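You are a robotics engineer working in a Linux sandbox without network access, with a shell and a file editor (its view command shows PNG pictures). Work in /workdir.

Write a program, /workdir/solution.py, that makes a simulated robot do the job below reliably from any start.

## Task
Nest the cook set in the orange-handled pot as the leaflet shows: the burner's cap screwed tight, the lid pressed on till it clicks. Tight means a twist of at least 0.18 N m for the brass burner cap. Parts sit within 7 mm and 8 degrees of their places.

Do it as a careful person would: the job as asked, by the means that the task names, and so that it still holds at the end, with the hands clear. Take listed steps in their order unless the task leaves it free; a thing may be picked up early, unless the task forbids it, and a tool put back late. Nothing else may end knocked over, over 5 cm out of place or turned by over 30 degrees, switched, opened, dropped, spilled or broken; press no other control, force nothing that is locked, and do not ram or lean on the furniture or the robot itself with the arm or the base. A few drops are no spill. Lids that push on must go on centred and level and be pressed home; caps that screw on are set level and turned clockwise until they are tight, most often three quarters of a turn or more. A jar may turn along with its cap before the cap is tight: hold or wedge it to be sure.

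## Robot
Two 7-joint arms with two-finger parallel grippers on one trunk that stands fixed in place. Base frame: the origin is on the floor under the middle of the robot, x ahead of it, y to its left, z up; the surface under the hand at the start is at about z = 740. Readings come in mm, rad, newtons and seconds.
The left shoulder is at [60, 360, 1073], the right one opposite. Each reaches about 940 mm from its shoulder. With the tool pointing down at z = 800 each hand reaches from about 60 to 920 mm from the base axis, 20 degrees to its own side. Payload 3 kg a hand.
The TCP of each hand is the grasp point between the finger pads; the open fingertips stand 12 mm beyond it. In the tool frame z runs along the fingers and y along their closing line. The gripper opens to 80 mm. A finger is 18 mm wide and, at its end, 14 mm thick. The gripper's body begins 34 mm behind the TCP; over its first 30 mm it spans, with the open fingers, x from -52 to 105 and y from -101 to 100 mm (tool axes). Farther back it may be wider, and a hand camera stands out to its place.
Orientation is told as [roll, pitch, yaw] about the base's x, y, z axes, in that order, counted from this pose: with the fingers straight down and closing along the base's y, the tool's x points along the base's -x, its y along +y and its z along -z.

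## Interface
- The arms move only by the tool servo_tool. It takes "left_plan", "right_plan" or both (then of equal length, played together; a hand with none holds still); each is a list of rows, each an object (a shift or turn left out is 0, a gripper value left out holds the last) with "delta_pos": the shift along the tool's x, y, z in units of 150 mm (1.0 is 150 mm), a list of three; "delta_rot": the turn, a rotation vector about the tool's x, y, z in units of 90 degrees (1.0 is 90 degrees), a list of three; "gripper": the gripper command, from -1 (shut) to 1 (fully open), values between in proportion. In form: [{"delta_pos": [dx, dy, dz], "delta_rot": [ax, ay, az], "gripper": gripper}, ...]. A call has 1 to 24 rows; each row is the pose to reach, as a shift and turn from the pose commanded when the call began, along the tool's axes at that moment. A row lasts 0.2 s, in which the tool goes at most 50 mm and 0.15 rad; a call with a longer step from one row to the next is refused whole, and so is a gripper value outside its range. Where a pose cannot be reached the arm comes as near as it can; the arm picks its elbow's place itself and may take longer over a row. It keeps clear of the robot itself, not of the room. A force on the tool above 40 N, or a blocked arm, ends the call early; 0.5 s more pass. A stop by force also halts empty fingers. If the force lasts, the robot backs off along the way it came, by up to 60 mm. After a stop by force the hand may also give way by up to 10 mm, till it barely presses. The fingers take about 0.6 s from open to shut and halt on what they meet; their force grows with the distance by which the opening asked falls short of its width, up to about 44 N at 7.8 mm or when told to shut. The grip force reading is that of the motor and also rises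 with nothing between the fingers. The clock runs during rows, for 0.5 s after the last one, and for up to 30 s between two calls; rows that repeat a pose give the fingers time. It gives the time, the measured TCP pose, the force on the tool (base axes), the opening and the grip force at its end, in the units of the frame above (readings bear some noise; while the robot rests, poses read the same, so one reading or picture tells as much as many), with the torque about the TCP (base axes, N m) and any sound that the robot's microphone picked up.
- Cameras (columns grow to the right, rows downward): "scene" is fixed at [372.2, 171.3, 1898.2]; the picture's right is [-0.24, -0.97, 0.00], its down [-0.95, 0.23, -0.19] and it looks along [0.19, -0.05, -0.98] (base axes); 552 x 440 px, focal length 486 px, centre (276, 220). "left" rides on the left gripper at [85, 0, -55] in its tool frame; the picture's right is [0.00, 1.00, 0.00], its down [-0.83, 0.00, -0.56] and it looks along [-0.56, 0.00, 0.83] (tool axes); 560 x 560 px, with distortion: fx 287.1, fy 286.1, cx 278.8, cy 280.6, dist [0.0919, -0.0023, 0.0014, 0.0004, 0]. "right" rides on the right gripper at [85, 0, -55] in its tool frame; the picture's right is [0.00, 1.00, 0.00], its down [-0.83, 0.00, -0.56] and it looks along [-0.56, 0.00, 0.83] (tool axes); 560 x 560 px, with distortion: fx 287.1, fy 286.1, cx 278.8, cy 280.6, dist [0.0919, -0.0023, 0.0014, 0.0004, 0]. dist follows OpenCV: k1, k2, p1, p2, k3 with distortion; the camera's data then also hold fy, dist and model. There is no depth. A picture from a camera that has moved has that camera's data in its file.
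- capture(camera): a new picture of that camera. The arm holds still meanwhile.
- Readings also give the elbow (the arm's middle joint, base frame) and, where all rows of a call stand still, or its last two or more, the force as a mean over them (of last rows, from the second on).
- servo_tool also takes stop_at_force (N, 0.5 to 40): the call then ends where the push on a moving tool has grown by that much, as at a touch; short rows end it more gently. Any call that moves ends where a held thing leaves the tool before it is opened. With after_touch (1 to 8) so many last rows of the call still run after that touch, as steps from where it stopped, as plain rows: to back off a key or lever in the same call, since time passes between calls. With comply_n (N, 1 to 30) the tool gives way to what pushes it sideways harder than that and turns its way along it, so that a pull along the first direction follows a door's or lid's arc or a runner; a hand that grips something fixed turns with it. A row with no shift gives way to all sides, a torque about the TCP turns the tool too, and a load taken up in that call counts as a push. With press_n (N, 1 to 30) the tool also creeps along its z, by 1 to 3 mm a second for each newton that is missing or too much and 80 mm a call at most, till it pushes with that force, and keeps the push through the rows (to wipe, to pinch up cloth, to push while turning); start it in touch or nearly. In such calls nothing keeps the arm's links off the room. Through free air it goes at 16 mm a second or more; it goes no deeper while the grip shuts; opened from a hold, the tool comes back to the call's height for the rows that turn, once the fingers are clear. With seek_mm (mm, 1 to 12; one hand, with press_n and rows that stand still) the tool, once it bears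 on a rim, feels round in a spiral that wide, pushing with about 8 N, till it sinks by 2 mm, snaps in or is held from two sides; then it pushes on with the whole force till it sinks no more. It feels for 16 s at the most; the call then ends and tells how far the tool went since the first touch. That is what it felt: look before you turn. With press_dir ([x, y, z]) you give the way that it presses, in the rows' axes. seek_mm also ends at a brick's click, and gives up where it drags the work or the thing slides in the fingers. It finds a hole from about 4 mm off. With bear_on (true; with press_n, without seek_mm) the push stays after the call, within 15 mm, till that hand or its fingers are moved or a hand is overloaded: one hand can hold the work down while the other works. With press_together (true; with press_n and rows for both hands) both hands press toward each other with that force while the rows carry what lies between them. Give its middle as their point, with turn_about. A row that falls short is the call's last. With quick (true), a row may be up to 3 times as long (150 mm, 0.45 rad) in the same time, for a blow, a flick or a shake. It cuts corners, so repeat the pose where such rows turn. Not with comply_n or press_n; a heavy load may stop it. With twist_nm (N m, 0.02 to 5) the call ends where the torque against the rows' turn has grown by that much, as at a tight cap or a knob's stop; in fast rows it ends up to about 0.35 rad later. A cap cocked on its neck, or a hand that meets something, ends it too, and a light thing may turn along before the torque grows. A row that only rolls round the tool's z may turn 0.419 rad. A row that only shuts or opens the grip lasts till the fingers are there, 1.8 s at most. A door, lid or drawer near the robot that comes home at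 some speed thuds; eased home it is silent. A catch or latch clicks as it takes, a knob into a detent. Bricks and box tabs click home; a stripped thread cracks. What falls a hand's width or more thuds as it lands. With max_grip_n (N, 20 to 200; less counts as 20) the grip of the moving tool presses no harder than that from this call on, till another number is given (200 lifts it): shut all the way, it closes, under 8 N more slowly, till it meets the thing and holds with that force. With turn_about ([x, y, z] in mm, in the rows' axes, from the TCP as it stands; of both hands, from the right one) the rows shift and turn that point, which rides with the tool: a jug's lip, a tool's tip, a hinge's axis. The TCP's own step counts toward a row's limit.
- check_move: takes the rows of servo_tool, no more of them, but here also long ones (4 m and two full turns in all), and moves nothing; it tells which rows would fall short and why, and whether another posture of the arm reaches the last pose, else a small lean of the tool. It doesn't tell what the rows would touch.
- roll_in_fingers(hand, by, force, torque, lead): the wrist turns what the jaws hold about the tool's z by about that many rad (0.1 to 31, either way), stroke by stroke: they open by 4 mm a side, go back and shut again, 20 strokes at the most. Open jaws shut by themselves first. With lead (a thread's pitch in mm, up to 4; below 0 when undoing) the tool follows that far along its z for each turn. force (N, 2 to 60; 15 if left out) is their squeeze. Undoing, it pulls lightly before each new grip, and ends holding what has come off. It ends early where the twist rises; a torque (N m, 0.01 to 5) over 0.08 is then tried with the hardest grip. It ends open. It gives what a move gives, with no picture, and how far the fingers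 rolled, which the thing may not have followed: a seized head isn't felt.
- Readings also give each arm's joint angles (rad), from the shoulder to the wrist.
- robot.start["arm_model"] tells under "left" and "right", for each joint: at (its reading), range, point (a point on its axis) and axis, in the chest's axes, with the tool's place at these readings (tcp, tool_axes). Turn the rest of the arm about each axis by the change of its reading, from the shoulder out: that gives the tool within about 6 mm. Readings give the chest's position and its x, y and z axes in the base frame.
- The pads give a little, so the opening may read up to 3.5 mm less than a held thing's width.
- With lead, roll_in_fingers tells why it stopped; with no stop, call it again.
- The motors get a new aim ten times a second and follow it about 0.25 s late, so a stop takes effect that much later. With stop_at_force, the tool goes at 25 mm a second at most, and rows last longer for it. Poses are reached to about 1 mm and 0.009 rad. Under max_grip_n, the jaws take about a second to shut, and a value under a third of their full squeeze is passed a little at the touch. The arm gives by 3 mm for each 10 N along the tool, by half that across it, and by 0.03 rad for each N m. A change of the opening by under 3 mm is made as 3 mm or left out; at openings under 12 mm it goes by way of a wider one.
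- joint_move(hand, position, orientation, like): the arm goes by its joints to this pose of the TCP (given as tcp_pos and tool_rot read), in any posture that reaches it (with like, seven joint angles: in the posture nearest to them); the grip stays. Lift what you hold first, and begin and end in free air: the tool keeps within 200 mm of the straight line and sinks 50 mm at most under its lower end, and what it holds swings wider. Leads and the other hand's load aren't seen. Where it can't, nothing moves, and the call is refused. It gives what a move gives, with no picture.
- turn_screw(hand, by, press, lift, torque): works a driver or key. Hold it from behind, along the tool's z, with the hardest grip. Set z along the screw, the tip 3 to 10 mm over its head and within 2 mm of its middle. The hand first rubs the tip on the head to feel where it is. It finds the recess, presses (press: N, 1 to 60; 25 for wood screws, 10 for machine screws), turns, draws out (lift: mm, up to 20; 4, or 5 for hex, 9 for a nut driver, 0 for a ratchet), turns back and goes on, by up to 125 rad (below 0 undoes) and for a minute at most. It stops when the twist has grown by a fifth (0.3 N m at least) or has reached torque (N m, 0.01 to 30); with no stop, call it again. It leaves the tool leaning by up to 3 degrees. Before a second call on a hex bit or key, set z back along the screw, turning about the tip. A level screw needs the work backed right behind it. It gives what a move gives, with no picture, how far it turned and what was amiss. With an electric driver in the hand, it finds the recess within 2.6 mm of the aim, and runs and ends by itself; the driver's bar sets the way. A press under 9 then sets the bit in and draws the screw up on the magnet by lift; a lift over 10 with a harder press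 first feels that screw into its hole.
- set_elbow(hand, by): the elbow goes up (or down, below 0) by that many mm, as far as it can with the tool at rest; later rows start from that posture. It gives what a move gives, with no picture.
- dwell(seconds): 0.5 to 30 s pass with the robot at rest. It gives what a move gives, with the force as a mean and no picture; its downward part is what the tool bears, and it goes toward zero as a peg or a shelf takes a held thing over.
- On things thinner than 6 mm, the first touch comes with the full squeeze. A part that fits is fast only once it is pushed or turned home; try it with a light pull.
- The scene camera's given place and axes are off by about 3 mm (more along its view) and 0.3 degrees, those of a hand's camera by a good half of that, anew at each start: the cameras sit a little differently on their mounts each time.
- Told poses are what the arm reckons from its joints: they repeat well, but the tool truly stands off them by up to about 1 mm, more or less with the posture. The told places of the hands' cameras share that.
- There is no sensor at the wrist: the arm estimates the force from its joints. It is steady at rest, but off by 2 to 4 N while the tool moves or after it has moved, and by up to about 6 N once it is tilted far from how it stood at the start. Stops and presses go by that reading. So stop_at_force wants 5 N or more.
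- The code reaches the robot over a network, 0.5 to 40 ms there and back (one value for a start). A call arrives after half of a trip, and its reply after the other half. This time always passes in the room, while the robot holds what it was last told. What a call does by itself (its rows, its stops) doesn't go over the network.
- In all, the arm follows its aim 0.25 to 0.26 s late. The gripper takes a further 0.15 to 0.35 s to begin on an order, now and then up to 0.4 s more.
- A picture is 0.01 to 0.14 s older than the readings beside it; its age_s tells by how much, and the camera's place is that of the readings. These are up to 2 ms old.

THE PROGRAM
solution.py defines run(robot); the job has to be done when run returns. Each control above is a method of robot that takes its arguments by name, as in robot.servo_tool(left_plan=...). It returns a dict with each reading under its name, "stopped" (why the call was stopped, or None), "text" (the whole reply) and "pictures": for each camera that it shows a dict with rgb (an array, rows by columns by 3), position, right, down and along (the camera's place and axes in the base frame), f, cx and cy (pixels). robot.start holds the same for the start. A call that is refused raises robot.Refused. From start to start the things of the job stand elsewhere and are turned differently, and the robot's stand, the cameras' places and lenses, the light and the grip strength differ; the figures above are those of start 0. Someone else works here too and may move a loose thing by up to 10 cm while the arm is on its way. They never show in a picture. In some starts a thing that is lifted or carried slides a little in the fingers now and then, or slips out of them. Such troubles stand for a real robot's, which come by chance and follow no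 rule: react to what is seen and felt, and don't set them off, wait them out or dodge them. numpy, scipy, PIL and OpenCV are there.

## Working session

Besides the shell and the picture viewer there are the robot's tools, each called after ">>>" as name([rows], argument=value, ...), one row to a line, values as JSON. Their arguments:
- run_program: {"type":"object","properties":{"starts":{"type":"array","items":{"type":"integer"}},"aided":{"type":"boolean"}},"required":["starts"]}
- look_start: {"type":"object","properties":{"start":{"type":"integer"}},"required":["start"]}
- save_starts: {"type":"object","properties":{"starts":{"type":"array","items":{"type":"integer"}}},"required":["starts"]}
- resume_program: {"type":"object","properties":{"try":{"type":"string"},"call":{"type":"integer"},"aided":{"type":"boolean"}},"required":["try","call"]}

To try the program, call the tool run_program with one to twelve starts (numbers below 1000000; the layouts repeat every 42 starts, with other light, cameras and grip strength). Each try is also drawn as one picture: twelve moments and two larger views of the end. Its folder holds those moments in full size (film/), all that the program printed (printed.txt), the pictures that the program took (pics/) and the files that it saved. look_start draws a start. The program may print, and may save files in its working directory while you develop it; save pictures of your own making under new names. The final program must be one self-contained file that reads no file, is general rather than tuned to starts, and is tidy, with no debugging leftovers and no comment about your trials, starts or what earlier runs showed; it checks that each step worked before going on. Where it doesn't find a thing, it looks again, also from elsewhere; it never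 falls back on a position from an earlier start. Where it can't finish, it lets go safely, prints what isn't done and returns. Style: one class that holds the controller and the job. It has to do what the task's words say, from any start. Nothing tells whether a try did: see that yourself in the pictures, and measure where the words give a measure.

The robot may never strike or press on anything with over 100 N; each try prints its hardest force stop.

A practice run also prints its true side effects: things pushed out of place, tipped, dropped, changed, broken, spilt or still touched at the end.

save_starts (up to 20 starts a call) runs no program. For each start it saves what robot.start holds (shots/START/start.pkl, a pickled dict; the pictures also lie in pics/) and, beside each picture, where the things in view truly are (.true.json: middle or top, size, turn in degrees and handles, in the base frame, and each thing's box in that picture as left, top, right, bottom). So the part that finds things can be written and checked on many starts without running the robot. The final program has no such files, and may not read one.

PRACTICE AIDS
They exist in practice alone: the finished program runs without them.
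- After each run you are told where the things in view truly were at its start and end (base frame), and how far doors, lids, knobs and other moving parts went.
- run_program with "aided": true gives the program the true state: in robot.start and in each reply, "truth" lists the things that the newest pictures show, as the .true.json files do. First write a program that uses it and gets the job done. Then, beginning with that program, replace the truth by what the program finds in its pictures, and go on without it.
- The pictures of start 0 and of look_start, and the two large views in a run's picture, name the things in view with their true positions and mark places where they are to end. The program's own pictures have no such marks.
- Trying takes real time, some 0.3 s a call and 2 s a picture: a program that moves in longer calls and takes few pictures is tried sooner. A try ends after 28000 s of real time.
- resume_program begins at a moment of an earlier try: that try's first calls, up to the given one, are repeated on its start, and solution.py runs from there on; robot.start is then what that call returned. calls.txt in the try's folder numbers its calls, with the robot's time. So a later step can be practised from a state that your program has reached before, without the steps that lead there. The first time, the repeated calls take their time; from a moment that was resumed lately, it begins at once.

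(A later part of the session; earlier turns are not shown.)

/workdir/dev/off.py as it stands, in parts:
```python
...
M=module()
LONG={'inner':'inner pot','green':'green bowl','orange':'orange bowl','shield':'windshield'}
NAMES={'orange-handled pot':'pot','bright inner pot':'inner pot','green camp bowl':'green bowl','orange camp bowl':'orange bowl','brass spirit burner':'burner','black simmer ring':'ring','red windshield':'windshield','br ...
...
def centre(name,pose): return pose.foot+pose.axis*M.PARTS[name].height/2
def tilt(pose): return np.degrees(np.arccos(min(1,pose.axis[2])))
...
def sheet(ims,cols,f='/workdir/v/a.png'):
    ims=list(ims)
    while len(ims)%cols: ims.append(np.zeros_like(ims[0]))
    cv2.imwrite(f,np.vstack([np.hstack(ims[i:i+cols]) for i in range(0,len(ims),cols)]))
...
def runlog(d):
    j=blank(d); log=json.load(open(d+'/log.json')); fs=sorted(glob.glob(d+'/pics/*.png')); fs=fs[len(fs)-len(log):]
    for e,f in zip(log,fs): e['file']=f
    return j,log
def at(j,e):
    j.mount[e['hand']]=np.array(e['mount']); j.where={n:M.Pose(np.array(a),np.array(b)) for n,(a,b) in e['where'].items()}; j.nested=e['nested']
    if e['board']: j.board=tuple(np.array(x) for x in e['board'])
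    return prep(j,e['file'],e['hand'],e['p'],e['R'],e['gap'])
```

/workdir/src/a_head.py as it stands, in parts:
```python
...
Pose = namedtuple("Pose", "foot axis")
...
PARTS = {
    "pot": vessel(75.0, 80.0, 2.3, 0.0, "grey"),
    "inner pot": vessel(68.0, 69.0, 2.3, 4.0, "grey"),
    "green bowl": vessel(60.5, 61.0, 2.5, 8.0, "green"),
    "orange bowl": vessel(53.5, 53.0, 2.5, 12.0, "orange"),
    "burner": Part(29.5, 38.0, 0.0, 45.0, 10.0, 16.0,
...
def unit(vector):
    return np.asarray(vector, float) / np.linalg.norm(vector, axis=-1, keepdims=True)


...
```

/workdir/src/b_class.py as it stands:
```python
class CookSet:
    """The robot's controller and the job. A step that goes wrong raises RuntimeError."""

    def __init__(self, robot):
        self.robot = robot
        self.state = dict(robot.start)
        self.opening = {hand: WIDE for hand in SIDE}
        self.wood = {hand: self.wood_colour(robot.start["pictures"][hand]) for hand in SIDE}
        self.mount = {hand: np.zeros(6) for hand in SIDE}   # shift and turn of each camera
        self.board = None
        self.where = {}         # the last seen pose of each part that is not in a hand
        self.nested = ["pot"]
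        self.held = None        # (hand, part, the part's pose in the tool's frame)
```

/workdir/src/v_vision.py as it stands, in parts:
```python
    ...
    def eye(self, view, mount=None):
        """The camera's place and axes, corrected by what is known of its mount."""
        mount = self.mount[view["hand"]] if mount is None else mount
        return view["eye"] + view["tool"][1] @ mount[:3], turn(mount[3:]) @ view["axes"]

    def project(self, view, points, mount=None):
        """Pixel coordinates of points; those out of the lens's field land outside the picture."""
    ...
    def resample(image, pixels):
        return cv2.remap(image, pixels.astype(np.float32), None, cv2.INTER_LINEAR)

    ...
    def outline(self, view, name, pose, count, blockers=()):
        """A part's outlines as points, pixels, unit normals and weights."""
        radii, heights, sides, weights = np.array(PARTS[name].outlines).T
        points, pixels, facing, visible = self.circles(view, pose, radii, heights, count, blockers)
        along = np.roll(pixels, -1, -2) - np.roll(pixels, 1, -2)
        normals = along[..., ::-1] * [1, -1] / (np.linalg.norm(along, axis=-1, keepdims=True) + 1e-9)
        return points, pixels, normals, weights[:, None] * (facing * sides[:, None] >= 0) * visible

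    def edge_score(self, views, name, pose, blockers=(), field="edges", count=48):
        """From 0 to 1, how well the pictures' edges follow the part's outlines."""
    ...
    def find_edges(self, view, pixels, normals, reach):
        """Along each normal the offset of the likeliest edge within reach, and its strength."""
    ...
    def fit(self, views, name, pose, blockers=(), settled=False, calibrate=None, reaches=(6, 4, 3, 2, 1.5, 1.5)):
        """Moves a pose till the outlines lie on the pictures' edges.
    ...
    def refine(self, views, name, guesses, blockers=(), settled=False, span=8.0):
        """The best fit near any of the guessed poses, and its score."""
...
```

View /workdir/v/a.png

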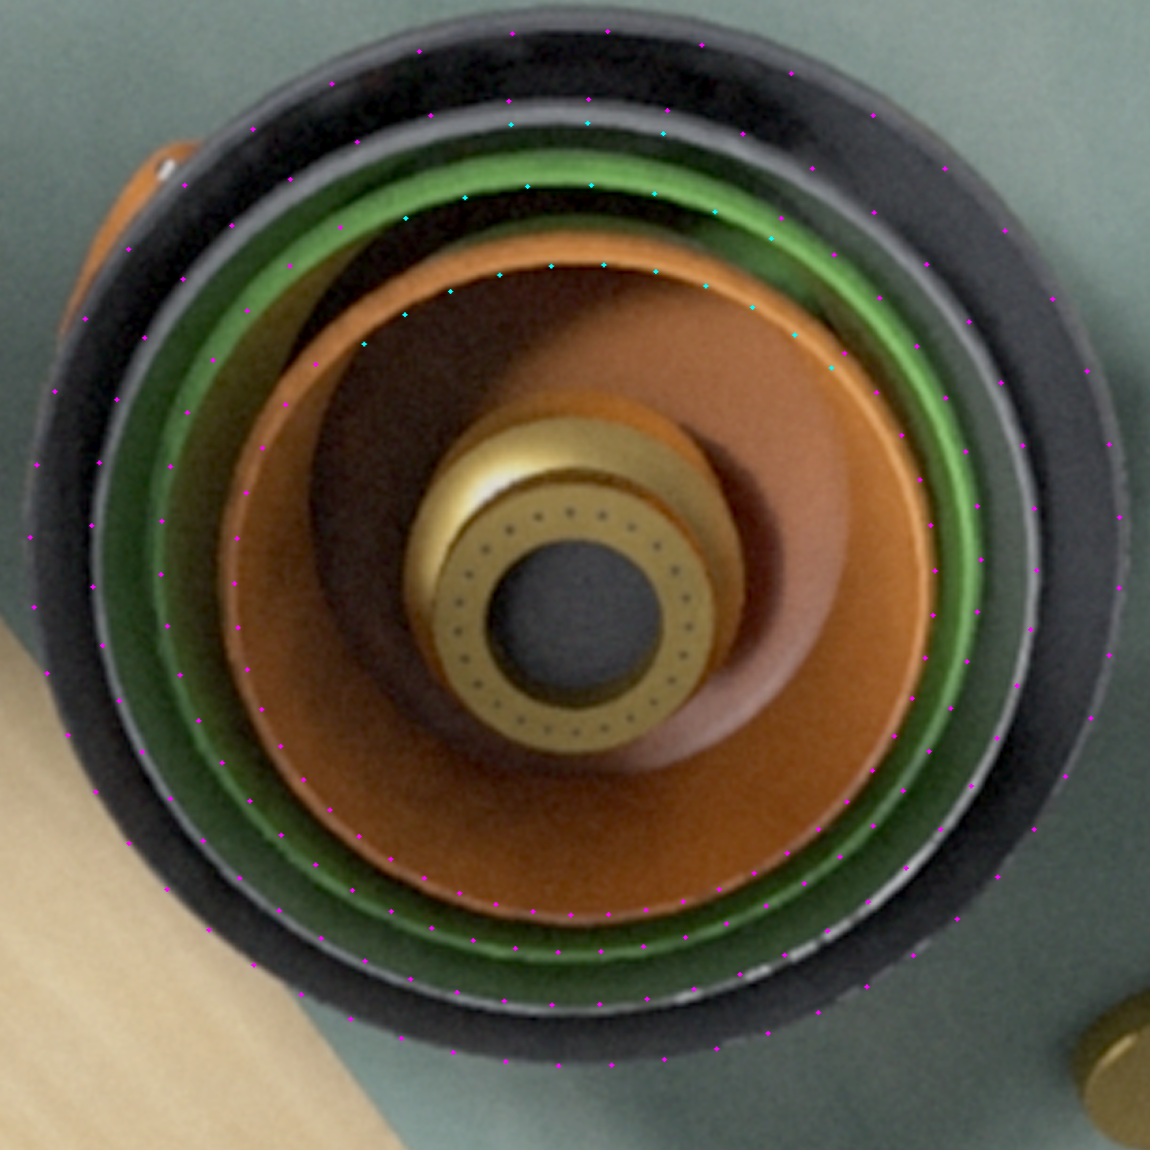

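```bash
cd /workdir && cat > dev/t13.py <<'E'
import sys,pickle; sys.path.insert(0,'dev')
from off import *
V=['pot','inner pot','green bowl','orange bowl','windshield']
cases=[]
for d in ('019_start32','019_start10'):
  j,log=runlog('runs/'+d)
  for i,e in enumerate(log):
    if e['call']<85 or (d.endswith('10') and 150<e['call']<188): continue
    v=at(j,e); eye=j.eye(v)[0]; P=np.array(e['truth']['pot'][0]); items=[]
    if 'lid' in e['truth'] and np.linalg.norm(np.array(e['truth']['lid'][0])[:2]-P[:2])<100: continue
    for n in V:
        c,t=e['truth'][n]; c=np.array(c)
        if t>2 or (e['held'] and e['held'][0]==n): continue
        foot=c-M.UP*M.PARTS[n].height/2; foot[2]=j.where[n].foot[2] if n in j.where else foot[2]
        if np.linalg.norm((eye-c)[:2])>110 or eye[2]-c[2]>330: continue
        bl=[]
        if e['held']:
            p,R=v['tool']; bl=[(e['held'][0],M.Pose(p+R@np.array(e['held'][1]),R@np.array(e['held'][2])))]
        items.append((n,foot,bl,np.linalg.norm((c-P)[:2])<15))
    if items:
        for k in ('rgb',): v.pop(k)
        cases.append((j,dict(j.mount),v,items))
print(len(cases),sum(len(c[3]) for c in cases))
base=dict(M.PARTS)
def variant(f):
    for n in V:
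        p=base[n]; M.PARTS[n]=p._replace(outlines=f(p)) if f else p
def ev(tag,f):
    variant(f); rng=np.random.default_rng(0); E={n:[] for n in V}; REL={n:[] for n in V}; S={n:[] for n in V}; FR=[]
    for j,m,v,items in cases:
        j.mount=m; ep=None
        for n,foot,bl,inpot in items:
            g=M.Pose(foot+np.append(rng.normal(0,2,2),0),M.UP)
            a,s=j.refine([v],n,[g],bl,settled=True,span=6.0); e=(a.foot-foot)[:2]; E[n].append(e); S[n].append(j.edge_score([v],n,a,bl))
            if not bl:
                b=j.fit([v],n,a); FR.append((tilt(b),(centre(n,b)-centre(n,a))[2]))
            if n=='pot': ep=e
            elif inpot and ep is not None: REL[n].append(e-ep)
    r=lambda x:np.sqrt((np.array(x)**2).sum(1).mean()) if len(x) else 0
    FR=np.array(FR)
    print('%-26s'%tag,' | '.join('%s %.2f/%.2f s%.2f'%(n[:3],r(E[n]),r(REL[n]),np.min(S[n])) for n in V),'tilt %.1f/%.1f dz %.1f+-%.1f'%(FR[:,0].mean(),FR[:,0].max(),FR[:,1].mean(),FR[:,1].std()),flush=True)
F,N,A=M.FAR,M.NEAR,M.ALL
if __name__=='__main__':
  ev('base',None)
  for do,di,dh in ((0.25,0,0.5),(0,0,0.5),(0,0.3,0.5),(0.25,0.3,1.0),(0,0,1.0),(-0.3,0,1.0)):
    ev(f'all {do} {di} {dh}',lambda p:((p.radius-do,p.height-dh,A,1.0),(p.radius-p.wall-di,p.height-dh,A,1.0),(p.radius-1.2,1.5,N,0.3)))
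  for do,di,dh in ((0.25,0,0.5),(0,0,1.0)):
    ev(f'mix {do} {di} {dh}',lambda p:((p.radius-do,p.height-dh,F,1.0),(p.radius-do,p.height-dh,N,0.7),(p.radius-p.wall-di,p.height-dh,N,1.0),(p.radius-p.wall-di,p.height-dh,F,0.5),(p.radius-1.2,1.5,N,0.3)))
E
time python3 dev/t13.py
```

```text
47 142
base                       pot 1.19/0.00 s0.39 | inn 1.08/1.38 s0.67 | gre 2.69/2.13 s0.00 | ora 1.41/1.38 s0.74 | win 0.95/1.06 s0.79 tilt 1.2/4.2 dz 0.4+-1.2
all 0.25 0 0.5             pot 1.50/0.00 s0.38 | inn 1.22/1.17 s0.60 | gre 2.30/0.98 s0.00 | ora 1.23/0.99 s0.62 | win 0.60/1.45 s0.85 tilt 0.7/2.9 dz 1.5+-1.0
all 0 0 0.5                pot 1.53/0.00 s0.43 | inn 1.29/1.43 s0.60 | gre 2.02/1.21 s0.00 | ora 1.22/1.13 s0.65 | win 0.64/1.35 s0.85 tilt 0.8/3.9 dz 1.2+-1.1
all 0 0.3 0.5              pot 1.79/0.00 s0.41 | inn 1.43/1.81 s0.59 | gre 2.14/1.74 s0.00 | ora 1.50/1.59 s0.64 | win 0.68/1.39 s0.81 tilt 0.9/4.6 dz 1.3+-1.2
all 0.25 0.3 1.0           pot 1.81/0.00 s0.40 | inn 1.47/1.73 s0.50 | gre 2.25/1.53 s0.00 | ora 1.67/1.36 s0.59 | win 0.64/1.04 s0.72 tilt 1.3/4.2 dz 1.9+-1.2
all 0 0 1.0                pot 1.74/0.00 s0.35 | inn 1.35/1.72 s0.58 | gre 1.95/1.44 s0.00 | ora 1.47/1.59 s0.64 | win 0.70/1.36 s0.82 tilt 0.9/3.2 dz 1.5+-1.1
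all -0.3 0 1.0             pot 1.74/0.00 s0.41 | inn 1.54/1.77 s0.59 | gre 2.02/1.64 s0.00 | ora 1.35/1.34 s0.65 | win 0.69/1.90 s0.81 tilt 0.8/4.3 dz 1.3+-1.1
mix 0.25 0 0.5             pot 1.38/0.00 s0.46 | inn 1.11/1.18 s0.57 | gre 2.22/1.17 s0.00 | ora 1.34/1.18 s0.68 | win 0.61/1.40 s0.84 tilt 0.9/3.5 dz 1.0+-1.2
mix 0 0 1.0                pot 1.37/0.00 s0.42 | inn 1.08/1.22 s0.54 | gre 1.96/1.27 s0.00 | ora 1.22/1.36 s0.66 | win 0.66/1.30 s0.84 tilt 0.9/4.0 dz 1.0+-1.3
real	0m24.532s
user	0m23.649s
sys	0m1.027s
```

```bash
cd /workdir && python3 - <<'E'
import sys; sys.path.insert(0,'dev')
from off import *
rows=[]
for d,call in (('019_start32',177),('019_start32',276),('019_start10',360),('019_start10',149)):
    j,log=runlog('runs/'+d)
    e=[x for x in log if x['call']==call][0]; v=at(j,e); eye=j.eye(v)[0]; ims=[]
    for n in ('pot','inner pot','green bowl','orange bowl'):
        p=M.PARTS[n]; c=np.array(e['truth'][n][0]); z=j.where['pot'].foot[2]+p.seat+p.height
        a0=np.arctan2(*(eye-c)[1::-1]); a=a0+np.linspace(-np.pi,np.pi,300); r=p.radius+np.linspace(4,-7,221)
        P=np.stack([c[0]+r[:,None]*np.cos(a),c[1]+r[:,None]*np.sin(a),z+0*r[:,None]*a],-1)
        im=j.resample(v['rgb'][:,:,::-1].copy(),j.project(v,P)); im=(255*(im/255.)**0.7).astype(np.uint8)
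        for k in range(-7,5): im[int((4-k)*20),::(3 if k==0 else 15)]=(255,0,255)
        ims.append(im)
    rows+=ims
sheet(rows,4)
E
```

```text
(no output)
```

View /workdir/v/a.png

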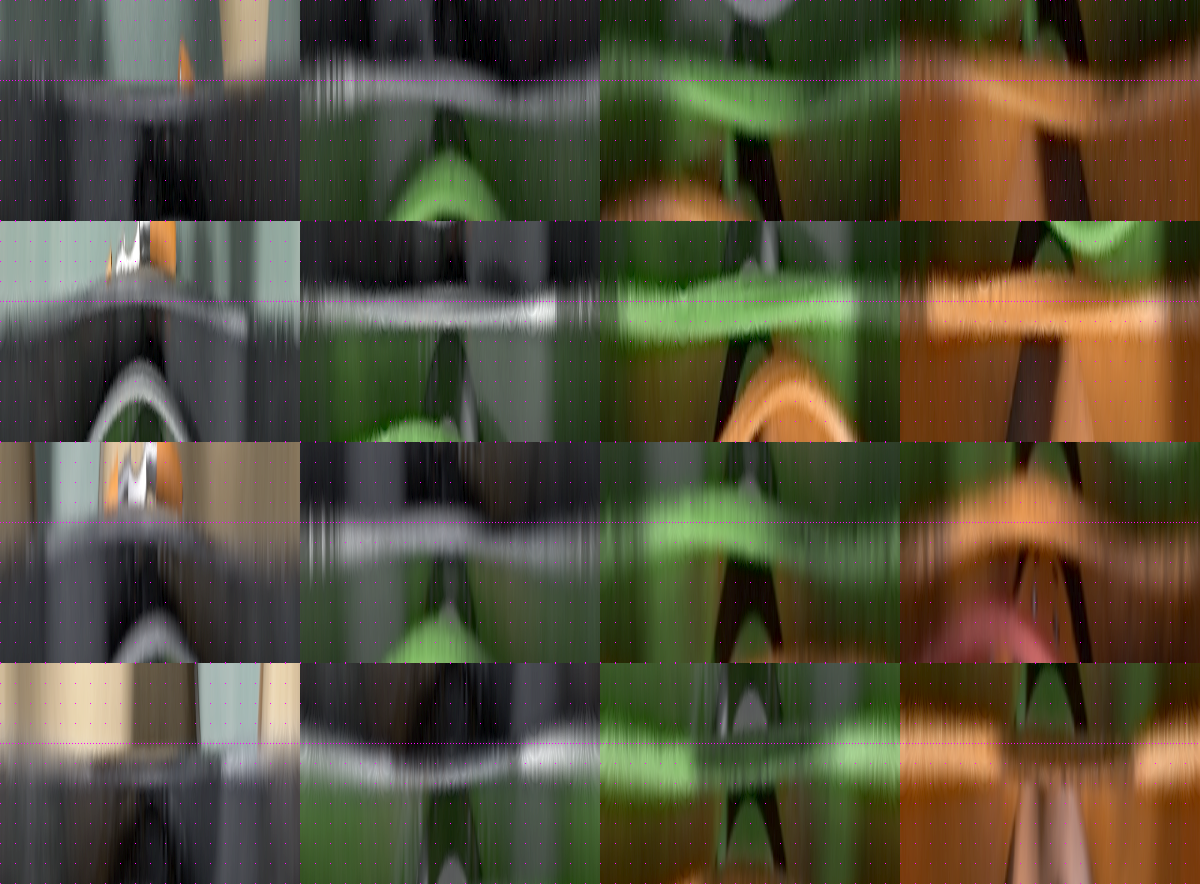

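```bash
cd /workdir && cat > dev/t14.py <<'E'
import sys; sys.path.insert(0,'dev')
from t13 import *
par={'pot':[74.55,0.9],'inner pot':[67.4,1.1],'green bowl':[59.95,1.45],'orange bowl':[53.2,1.45],'windshield':[46.0,1.1]}
def f(p,w=(1,1,1,1)):
    n=[k for k in V if base[k].radius==p.radius][0]; R,t=par[n]
    return ((R+t,p.height-t,F,w[0]),(R+t,p.height-t,N,w[1]),(R-t,p.height-t,F,w[2]),(R-t,p.height-t,N,w[3]),(p.radius-1.2,1.5,N,0.3))
for it in range(3):
    variant(f); res={n:[[],[],[],[]] for n in V}
    for j,m,v,items in cases:
        j.mount=m
        for n,foot,bl,inpot in items:
            a,s=j.refine([v],n,[M.Pose(foot,M.UP)],bl,settled=True,span=3.0)
            pts,px,nr,w=j.outline(v,n,a,96,bl)
            for i in range(4):
                u=w[i]>0
                if u.sum()<3: continue
                miss,st=j.find_edges(v,px[i][u],nr[i][u],1.5)
                rad=M.unit((pts[i][u]-a.foot)*[1,1,0]); g=((j.project(v,pts[i][u]+rad)-px[i][u])*nr[i][u]).sum(1)
                res[n][i]+=list(zip(miss/g,st))
    for n in V:
        m=[np.average(np.array(r)[:,0],weights=np.array(r)[:,1]+1e-6) if r else 0 for r in res[n]]; st=[np.mean(np.array(r)[:,1]) if r else 0 for r in res[n]]
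        o=np.average(*np.array(res[n][0]+res[n][1]).T[:1],weights=np.array(res[n][0]+res[n][1])[:,1]); i_=np.average(*np.array(res[n][2]+res[n][3]).T[:1],weights=np.array(res[n][2]+res[n][3])[:,1])
        par[n][0]+=(o+i_)/2; par[n][1]+=(o-i_)/2
        print(it,n,np.array(par[n]),np.array(m),np.array(st))
ev('bead',f)
ev('bead w',lambda p:f(p,(1,0.7,0.5,1)))
ev('bead w2',lambda p:f(p,(1,0.5,0.3,1)))
ev('bead w0',lambda p:f(p,(1,0,0,1)))
E
time python3 dev/t14.py
```

```text
47 142
0 pot [74.6   0.63] [-0.23  0.16  0.33 -0.03] [0.78 0.74 0.73 0.68]
0 inner pot [67.59  1.  ] [0.09 0.02 0.32 0.02] [0.92 0.75 0.88 0.87]
0 green bowl [60.19  1.35] [ 0.15  0.09  0.43 -0.11] [0.95 0.85 0.8  0.96]
0 orange bowl [53.4   1.36] [ 0.1   0.17  0.38 -0.12] [0.94 0.84 0.85 0.95]
0 windshield [45.91  1.17] [-0.1   0.16 -0.19 -0.11] [0.95 0.88 0.86 0.96]
1 pot [74.53  0.49] [-0.21 -0.01  0.06  0.01] [0.74 0.64 0.86 0.64]
1 inner pot [67.64  1.02] [ 0.07  0.1   0.03 -0.02] [0.94 0.67 0.92 0.99]
1 green bowl [60.35  1.31] [ 0.11  0.18  0.25 -0.11] [0.96 0.83 0.93 0.96]
1 orange bowl [53.39  1.32] [-0.1   0.24  0.07 -0.11] [0.94 0.82 0.9  0.95]
1 windshield [45.86  1.19] [-0.08  0.08 -0.06 -0.07] [0.96 0.89 0.87 0.96]
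2 pot [74.4   0.34] [-0.28  0.09  0.03  0.03] [0.72 0.38 0.88 0.75]
2 inner pot [67.66  1.03] [ 0.03  0.12  0.01 -0.02] [0.92 0.68 0.92 0.99]
2 green bowl [60.35  1.29] [-0.04  0.23  0.04 -0.1 ] [0.95 0.83 0.96 0.95]
2 orange bowl [53.38  1.31] [-0.08  0.3   0.02 -0.1 ] [0.95 0.78 0.91 0.95]
2 windshield [45.83  1.2 ] [-0.05  0.05 -0.02 -0.08] [0.96 0.89 0.84 0.96]
bead                       pot 1.14/0.00 s0.48 | inn 0.69/0.99 s0.68 | gre 1.95/0.94 s0.00 | ora 0.86/0.97 s0.78 | win 0.78/1.35 s0.83 tilt 0.6/2.2 dz -0.1+-0.7
bead w                     pot 1.12/0.00 s0.39 | inn 0.76/1.28 s0.70 | gre 2.40/1.74 s0.00 | ora 0.86/1.09 s0.79 | win 0.76/1.36 s0.84 tilt 0.7/2.2 dz -0.3+-0.8
bead w2                    pot 1.11/0.00 s0.42 | inn 0.91/1.40 s0.72 | gre 2.63/2.17 s0.00 | ora 0.87/1.08 s0.80 | win 0.76/1.33 s0.83 tilt 0.7/2.1 dz -0.4+-0.8
bead w0                    pot 1.14/0.00 s0.48 | inn 1.11/1.55 s0.66 | gre 4.07/3.90 s-0.00 | ora 0.87/1.07 s0.82 | win 0.99/1.15 s0.79 tilt 0.9/3.2 dz -0.5+-0.9
real	0m22.887s
user	0m22.137s
sys	0m0.940s
```

```bash
cd /workdir && cat > dev/t14.py <<'E'
import sys; sys.path.insert(0,'dev')
from t13 import *
par={'pot':[74.2,0.9],'inner pot':[67.6,1.05],'green bowl':[60.35,1.35],'orange bowl':[53.35,1.35],'windshield':[45.85,1.2]}
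def f(p,pot=None):
    n=[k for k in V if base[k].radius==p.radius][0]; R,t=par[n]
    if n=='pot' and pot: return pot+((73.8,1.5,N,0.3),)
    return ((R+t,p.height-t,A,1),(R-t,p.height-t,A,1),(p.radius-1.2,1.5,N,0.3))
for pot in (None,((74.9,79.3,A,1),),((75.1,79,A,1),),((75.1,79,A,1),(73.3,79,N,1)),((75.3,79,A,1),(73.5,79,A,0.5)),((75.3,79,A,1),(73.5,79,A,1)),((75.5,79,A,1),(73.7,79,A,1)),((75.5,78.5,A,1),(73.7,78.5,A,1))):
    ev('',lambda p:f(p,pot)); print('   ',pot)
variant(f); rng=np.random.default_rng(0)
for j,m,v,items in cases:
    j.mount=m
    for n,foot,bl,inpot in items:
        a,s=j.refine([v],n,[M.Pose(foot+np.append(rng.normal(0,2,2),0),M.UP)],bl,settled=True,span=6.0)
        if np.linalg.norm(a.foot-foot)>1.9: print(n,a.foot-foot,s,[b[0] for b in bl],inpot,j.eye(v)[0]-foot, j.outline(v,n,a,48,bl)[3].sum())
E
time python3 dev/t14.py
```

```text
47 142
                           pot 1.23/0.00 s0.46 | inn 0.71/0.92 s0.65 | gre 1.94/0.96 s0.00 | ora 0.84/1.02 s0.76 | win 0.79/1.29 s0.83 tilt 0.5/2.3 dz 0.3+-1.0
    None
                           pot 1.20/0.00 s0.47 | inn 0.71/1.19 s0.65 | gre 1.94/0.99 s0.00 | ora 0.84/1.06 s0.76 | win 0.79/1.09 s0.83 tilt 0.5/2.2 dz -0.2+-0.8
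    ((74.9, 79.3, 0, 1),)
                           pot 1.25/0.00 s0.53 | inn 0.71/1.17 s0.65 | gre 1.94/0.96 s0.00 | ora 0.84/1.03 s0.76 | win 0.79/1.00 s0.83 tilt 0.5/2.2 dz -0.2+-0.8
    ((75.1, 79, 0, 1),)
                           pot 1.22/0.00 s0.43 | inn 0.71/1.14 s0.65 | gre 1.94/0.96 s0.00 | ora 0.84/1.02 s0.76 | win 0.79/1.00 s0.83 tilt 0.5/2.8 dz -0.2+-0.8
    ((75.1, 79, 0, 1), (73.3, 79, 1, 1))
                           pot 1.11/0.00 s0.45 | inn 0.71/0.94 s0.65 | gre 1.94/0.84 s0.00 | ora 0.84/0.90 s0.76 | win 0.79/1.15 s0.83 tilt 0.5/2.2 dz -0.1+-0.8
    ((75.3, 79, 0, 1), (73.5, 79, 0, 0.5))
                           pot 1.07/0.00 s0.40 | inn 0.71/0.82 s0.65 | gre 1.94/0.82 s0.00 | ora 0.84/0.86 s0.76 | win 0.79/1.10 s0.83 tilt 0.5/2.2 dz 0.2+-0.9
    ((75.3, 79, 0, 1), (73.5, 79, 0, 1))
                           pot 1.11/0.00 s0.43 | inn 0.71/0.92 s0.65 | gre 1.94/0.76 s0.00 | ora 0.84/0.85 s0.76 | win 0.79/0.90 s0.83 tilt 0.5/2.2 dz 0.1+-0.8
    ((75.5, 79, 0, 1), (73.7, 79, 0, 1))
                           pot 1.11/0.00 s0.34 | inn 0.71/0.84 s0.65 | gre 1.94/0.76 s0.00 | ora 0.84/0.84 s0.76 | win 0.79/0.94 s0.83 tilt 0.5/2.2 dz 0.2+-0.9
    ((75.5, 78.5, 0, 1), (73.7, 78.5, 0, 1))
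green bowl [3.38 4.38 0.  ] 0.22224168252842438 [] False [ 50.5  88.3 315.4] 5.1
pot [-0.91  3.86  0.  ] 0.49622485137616656 [] True [-20.76 -82.05 205.5 ] 98.7
green bowl [5.41 6.79 0.  ] 0.0 [] False [ 66.7  82.4 205.5] 0.0
real	0m26.174s
user	0m25.343s
sys	0m1.020s
```

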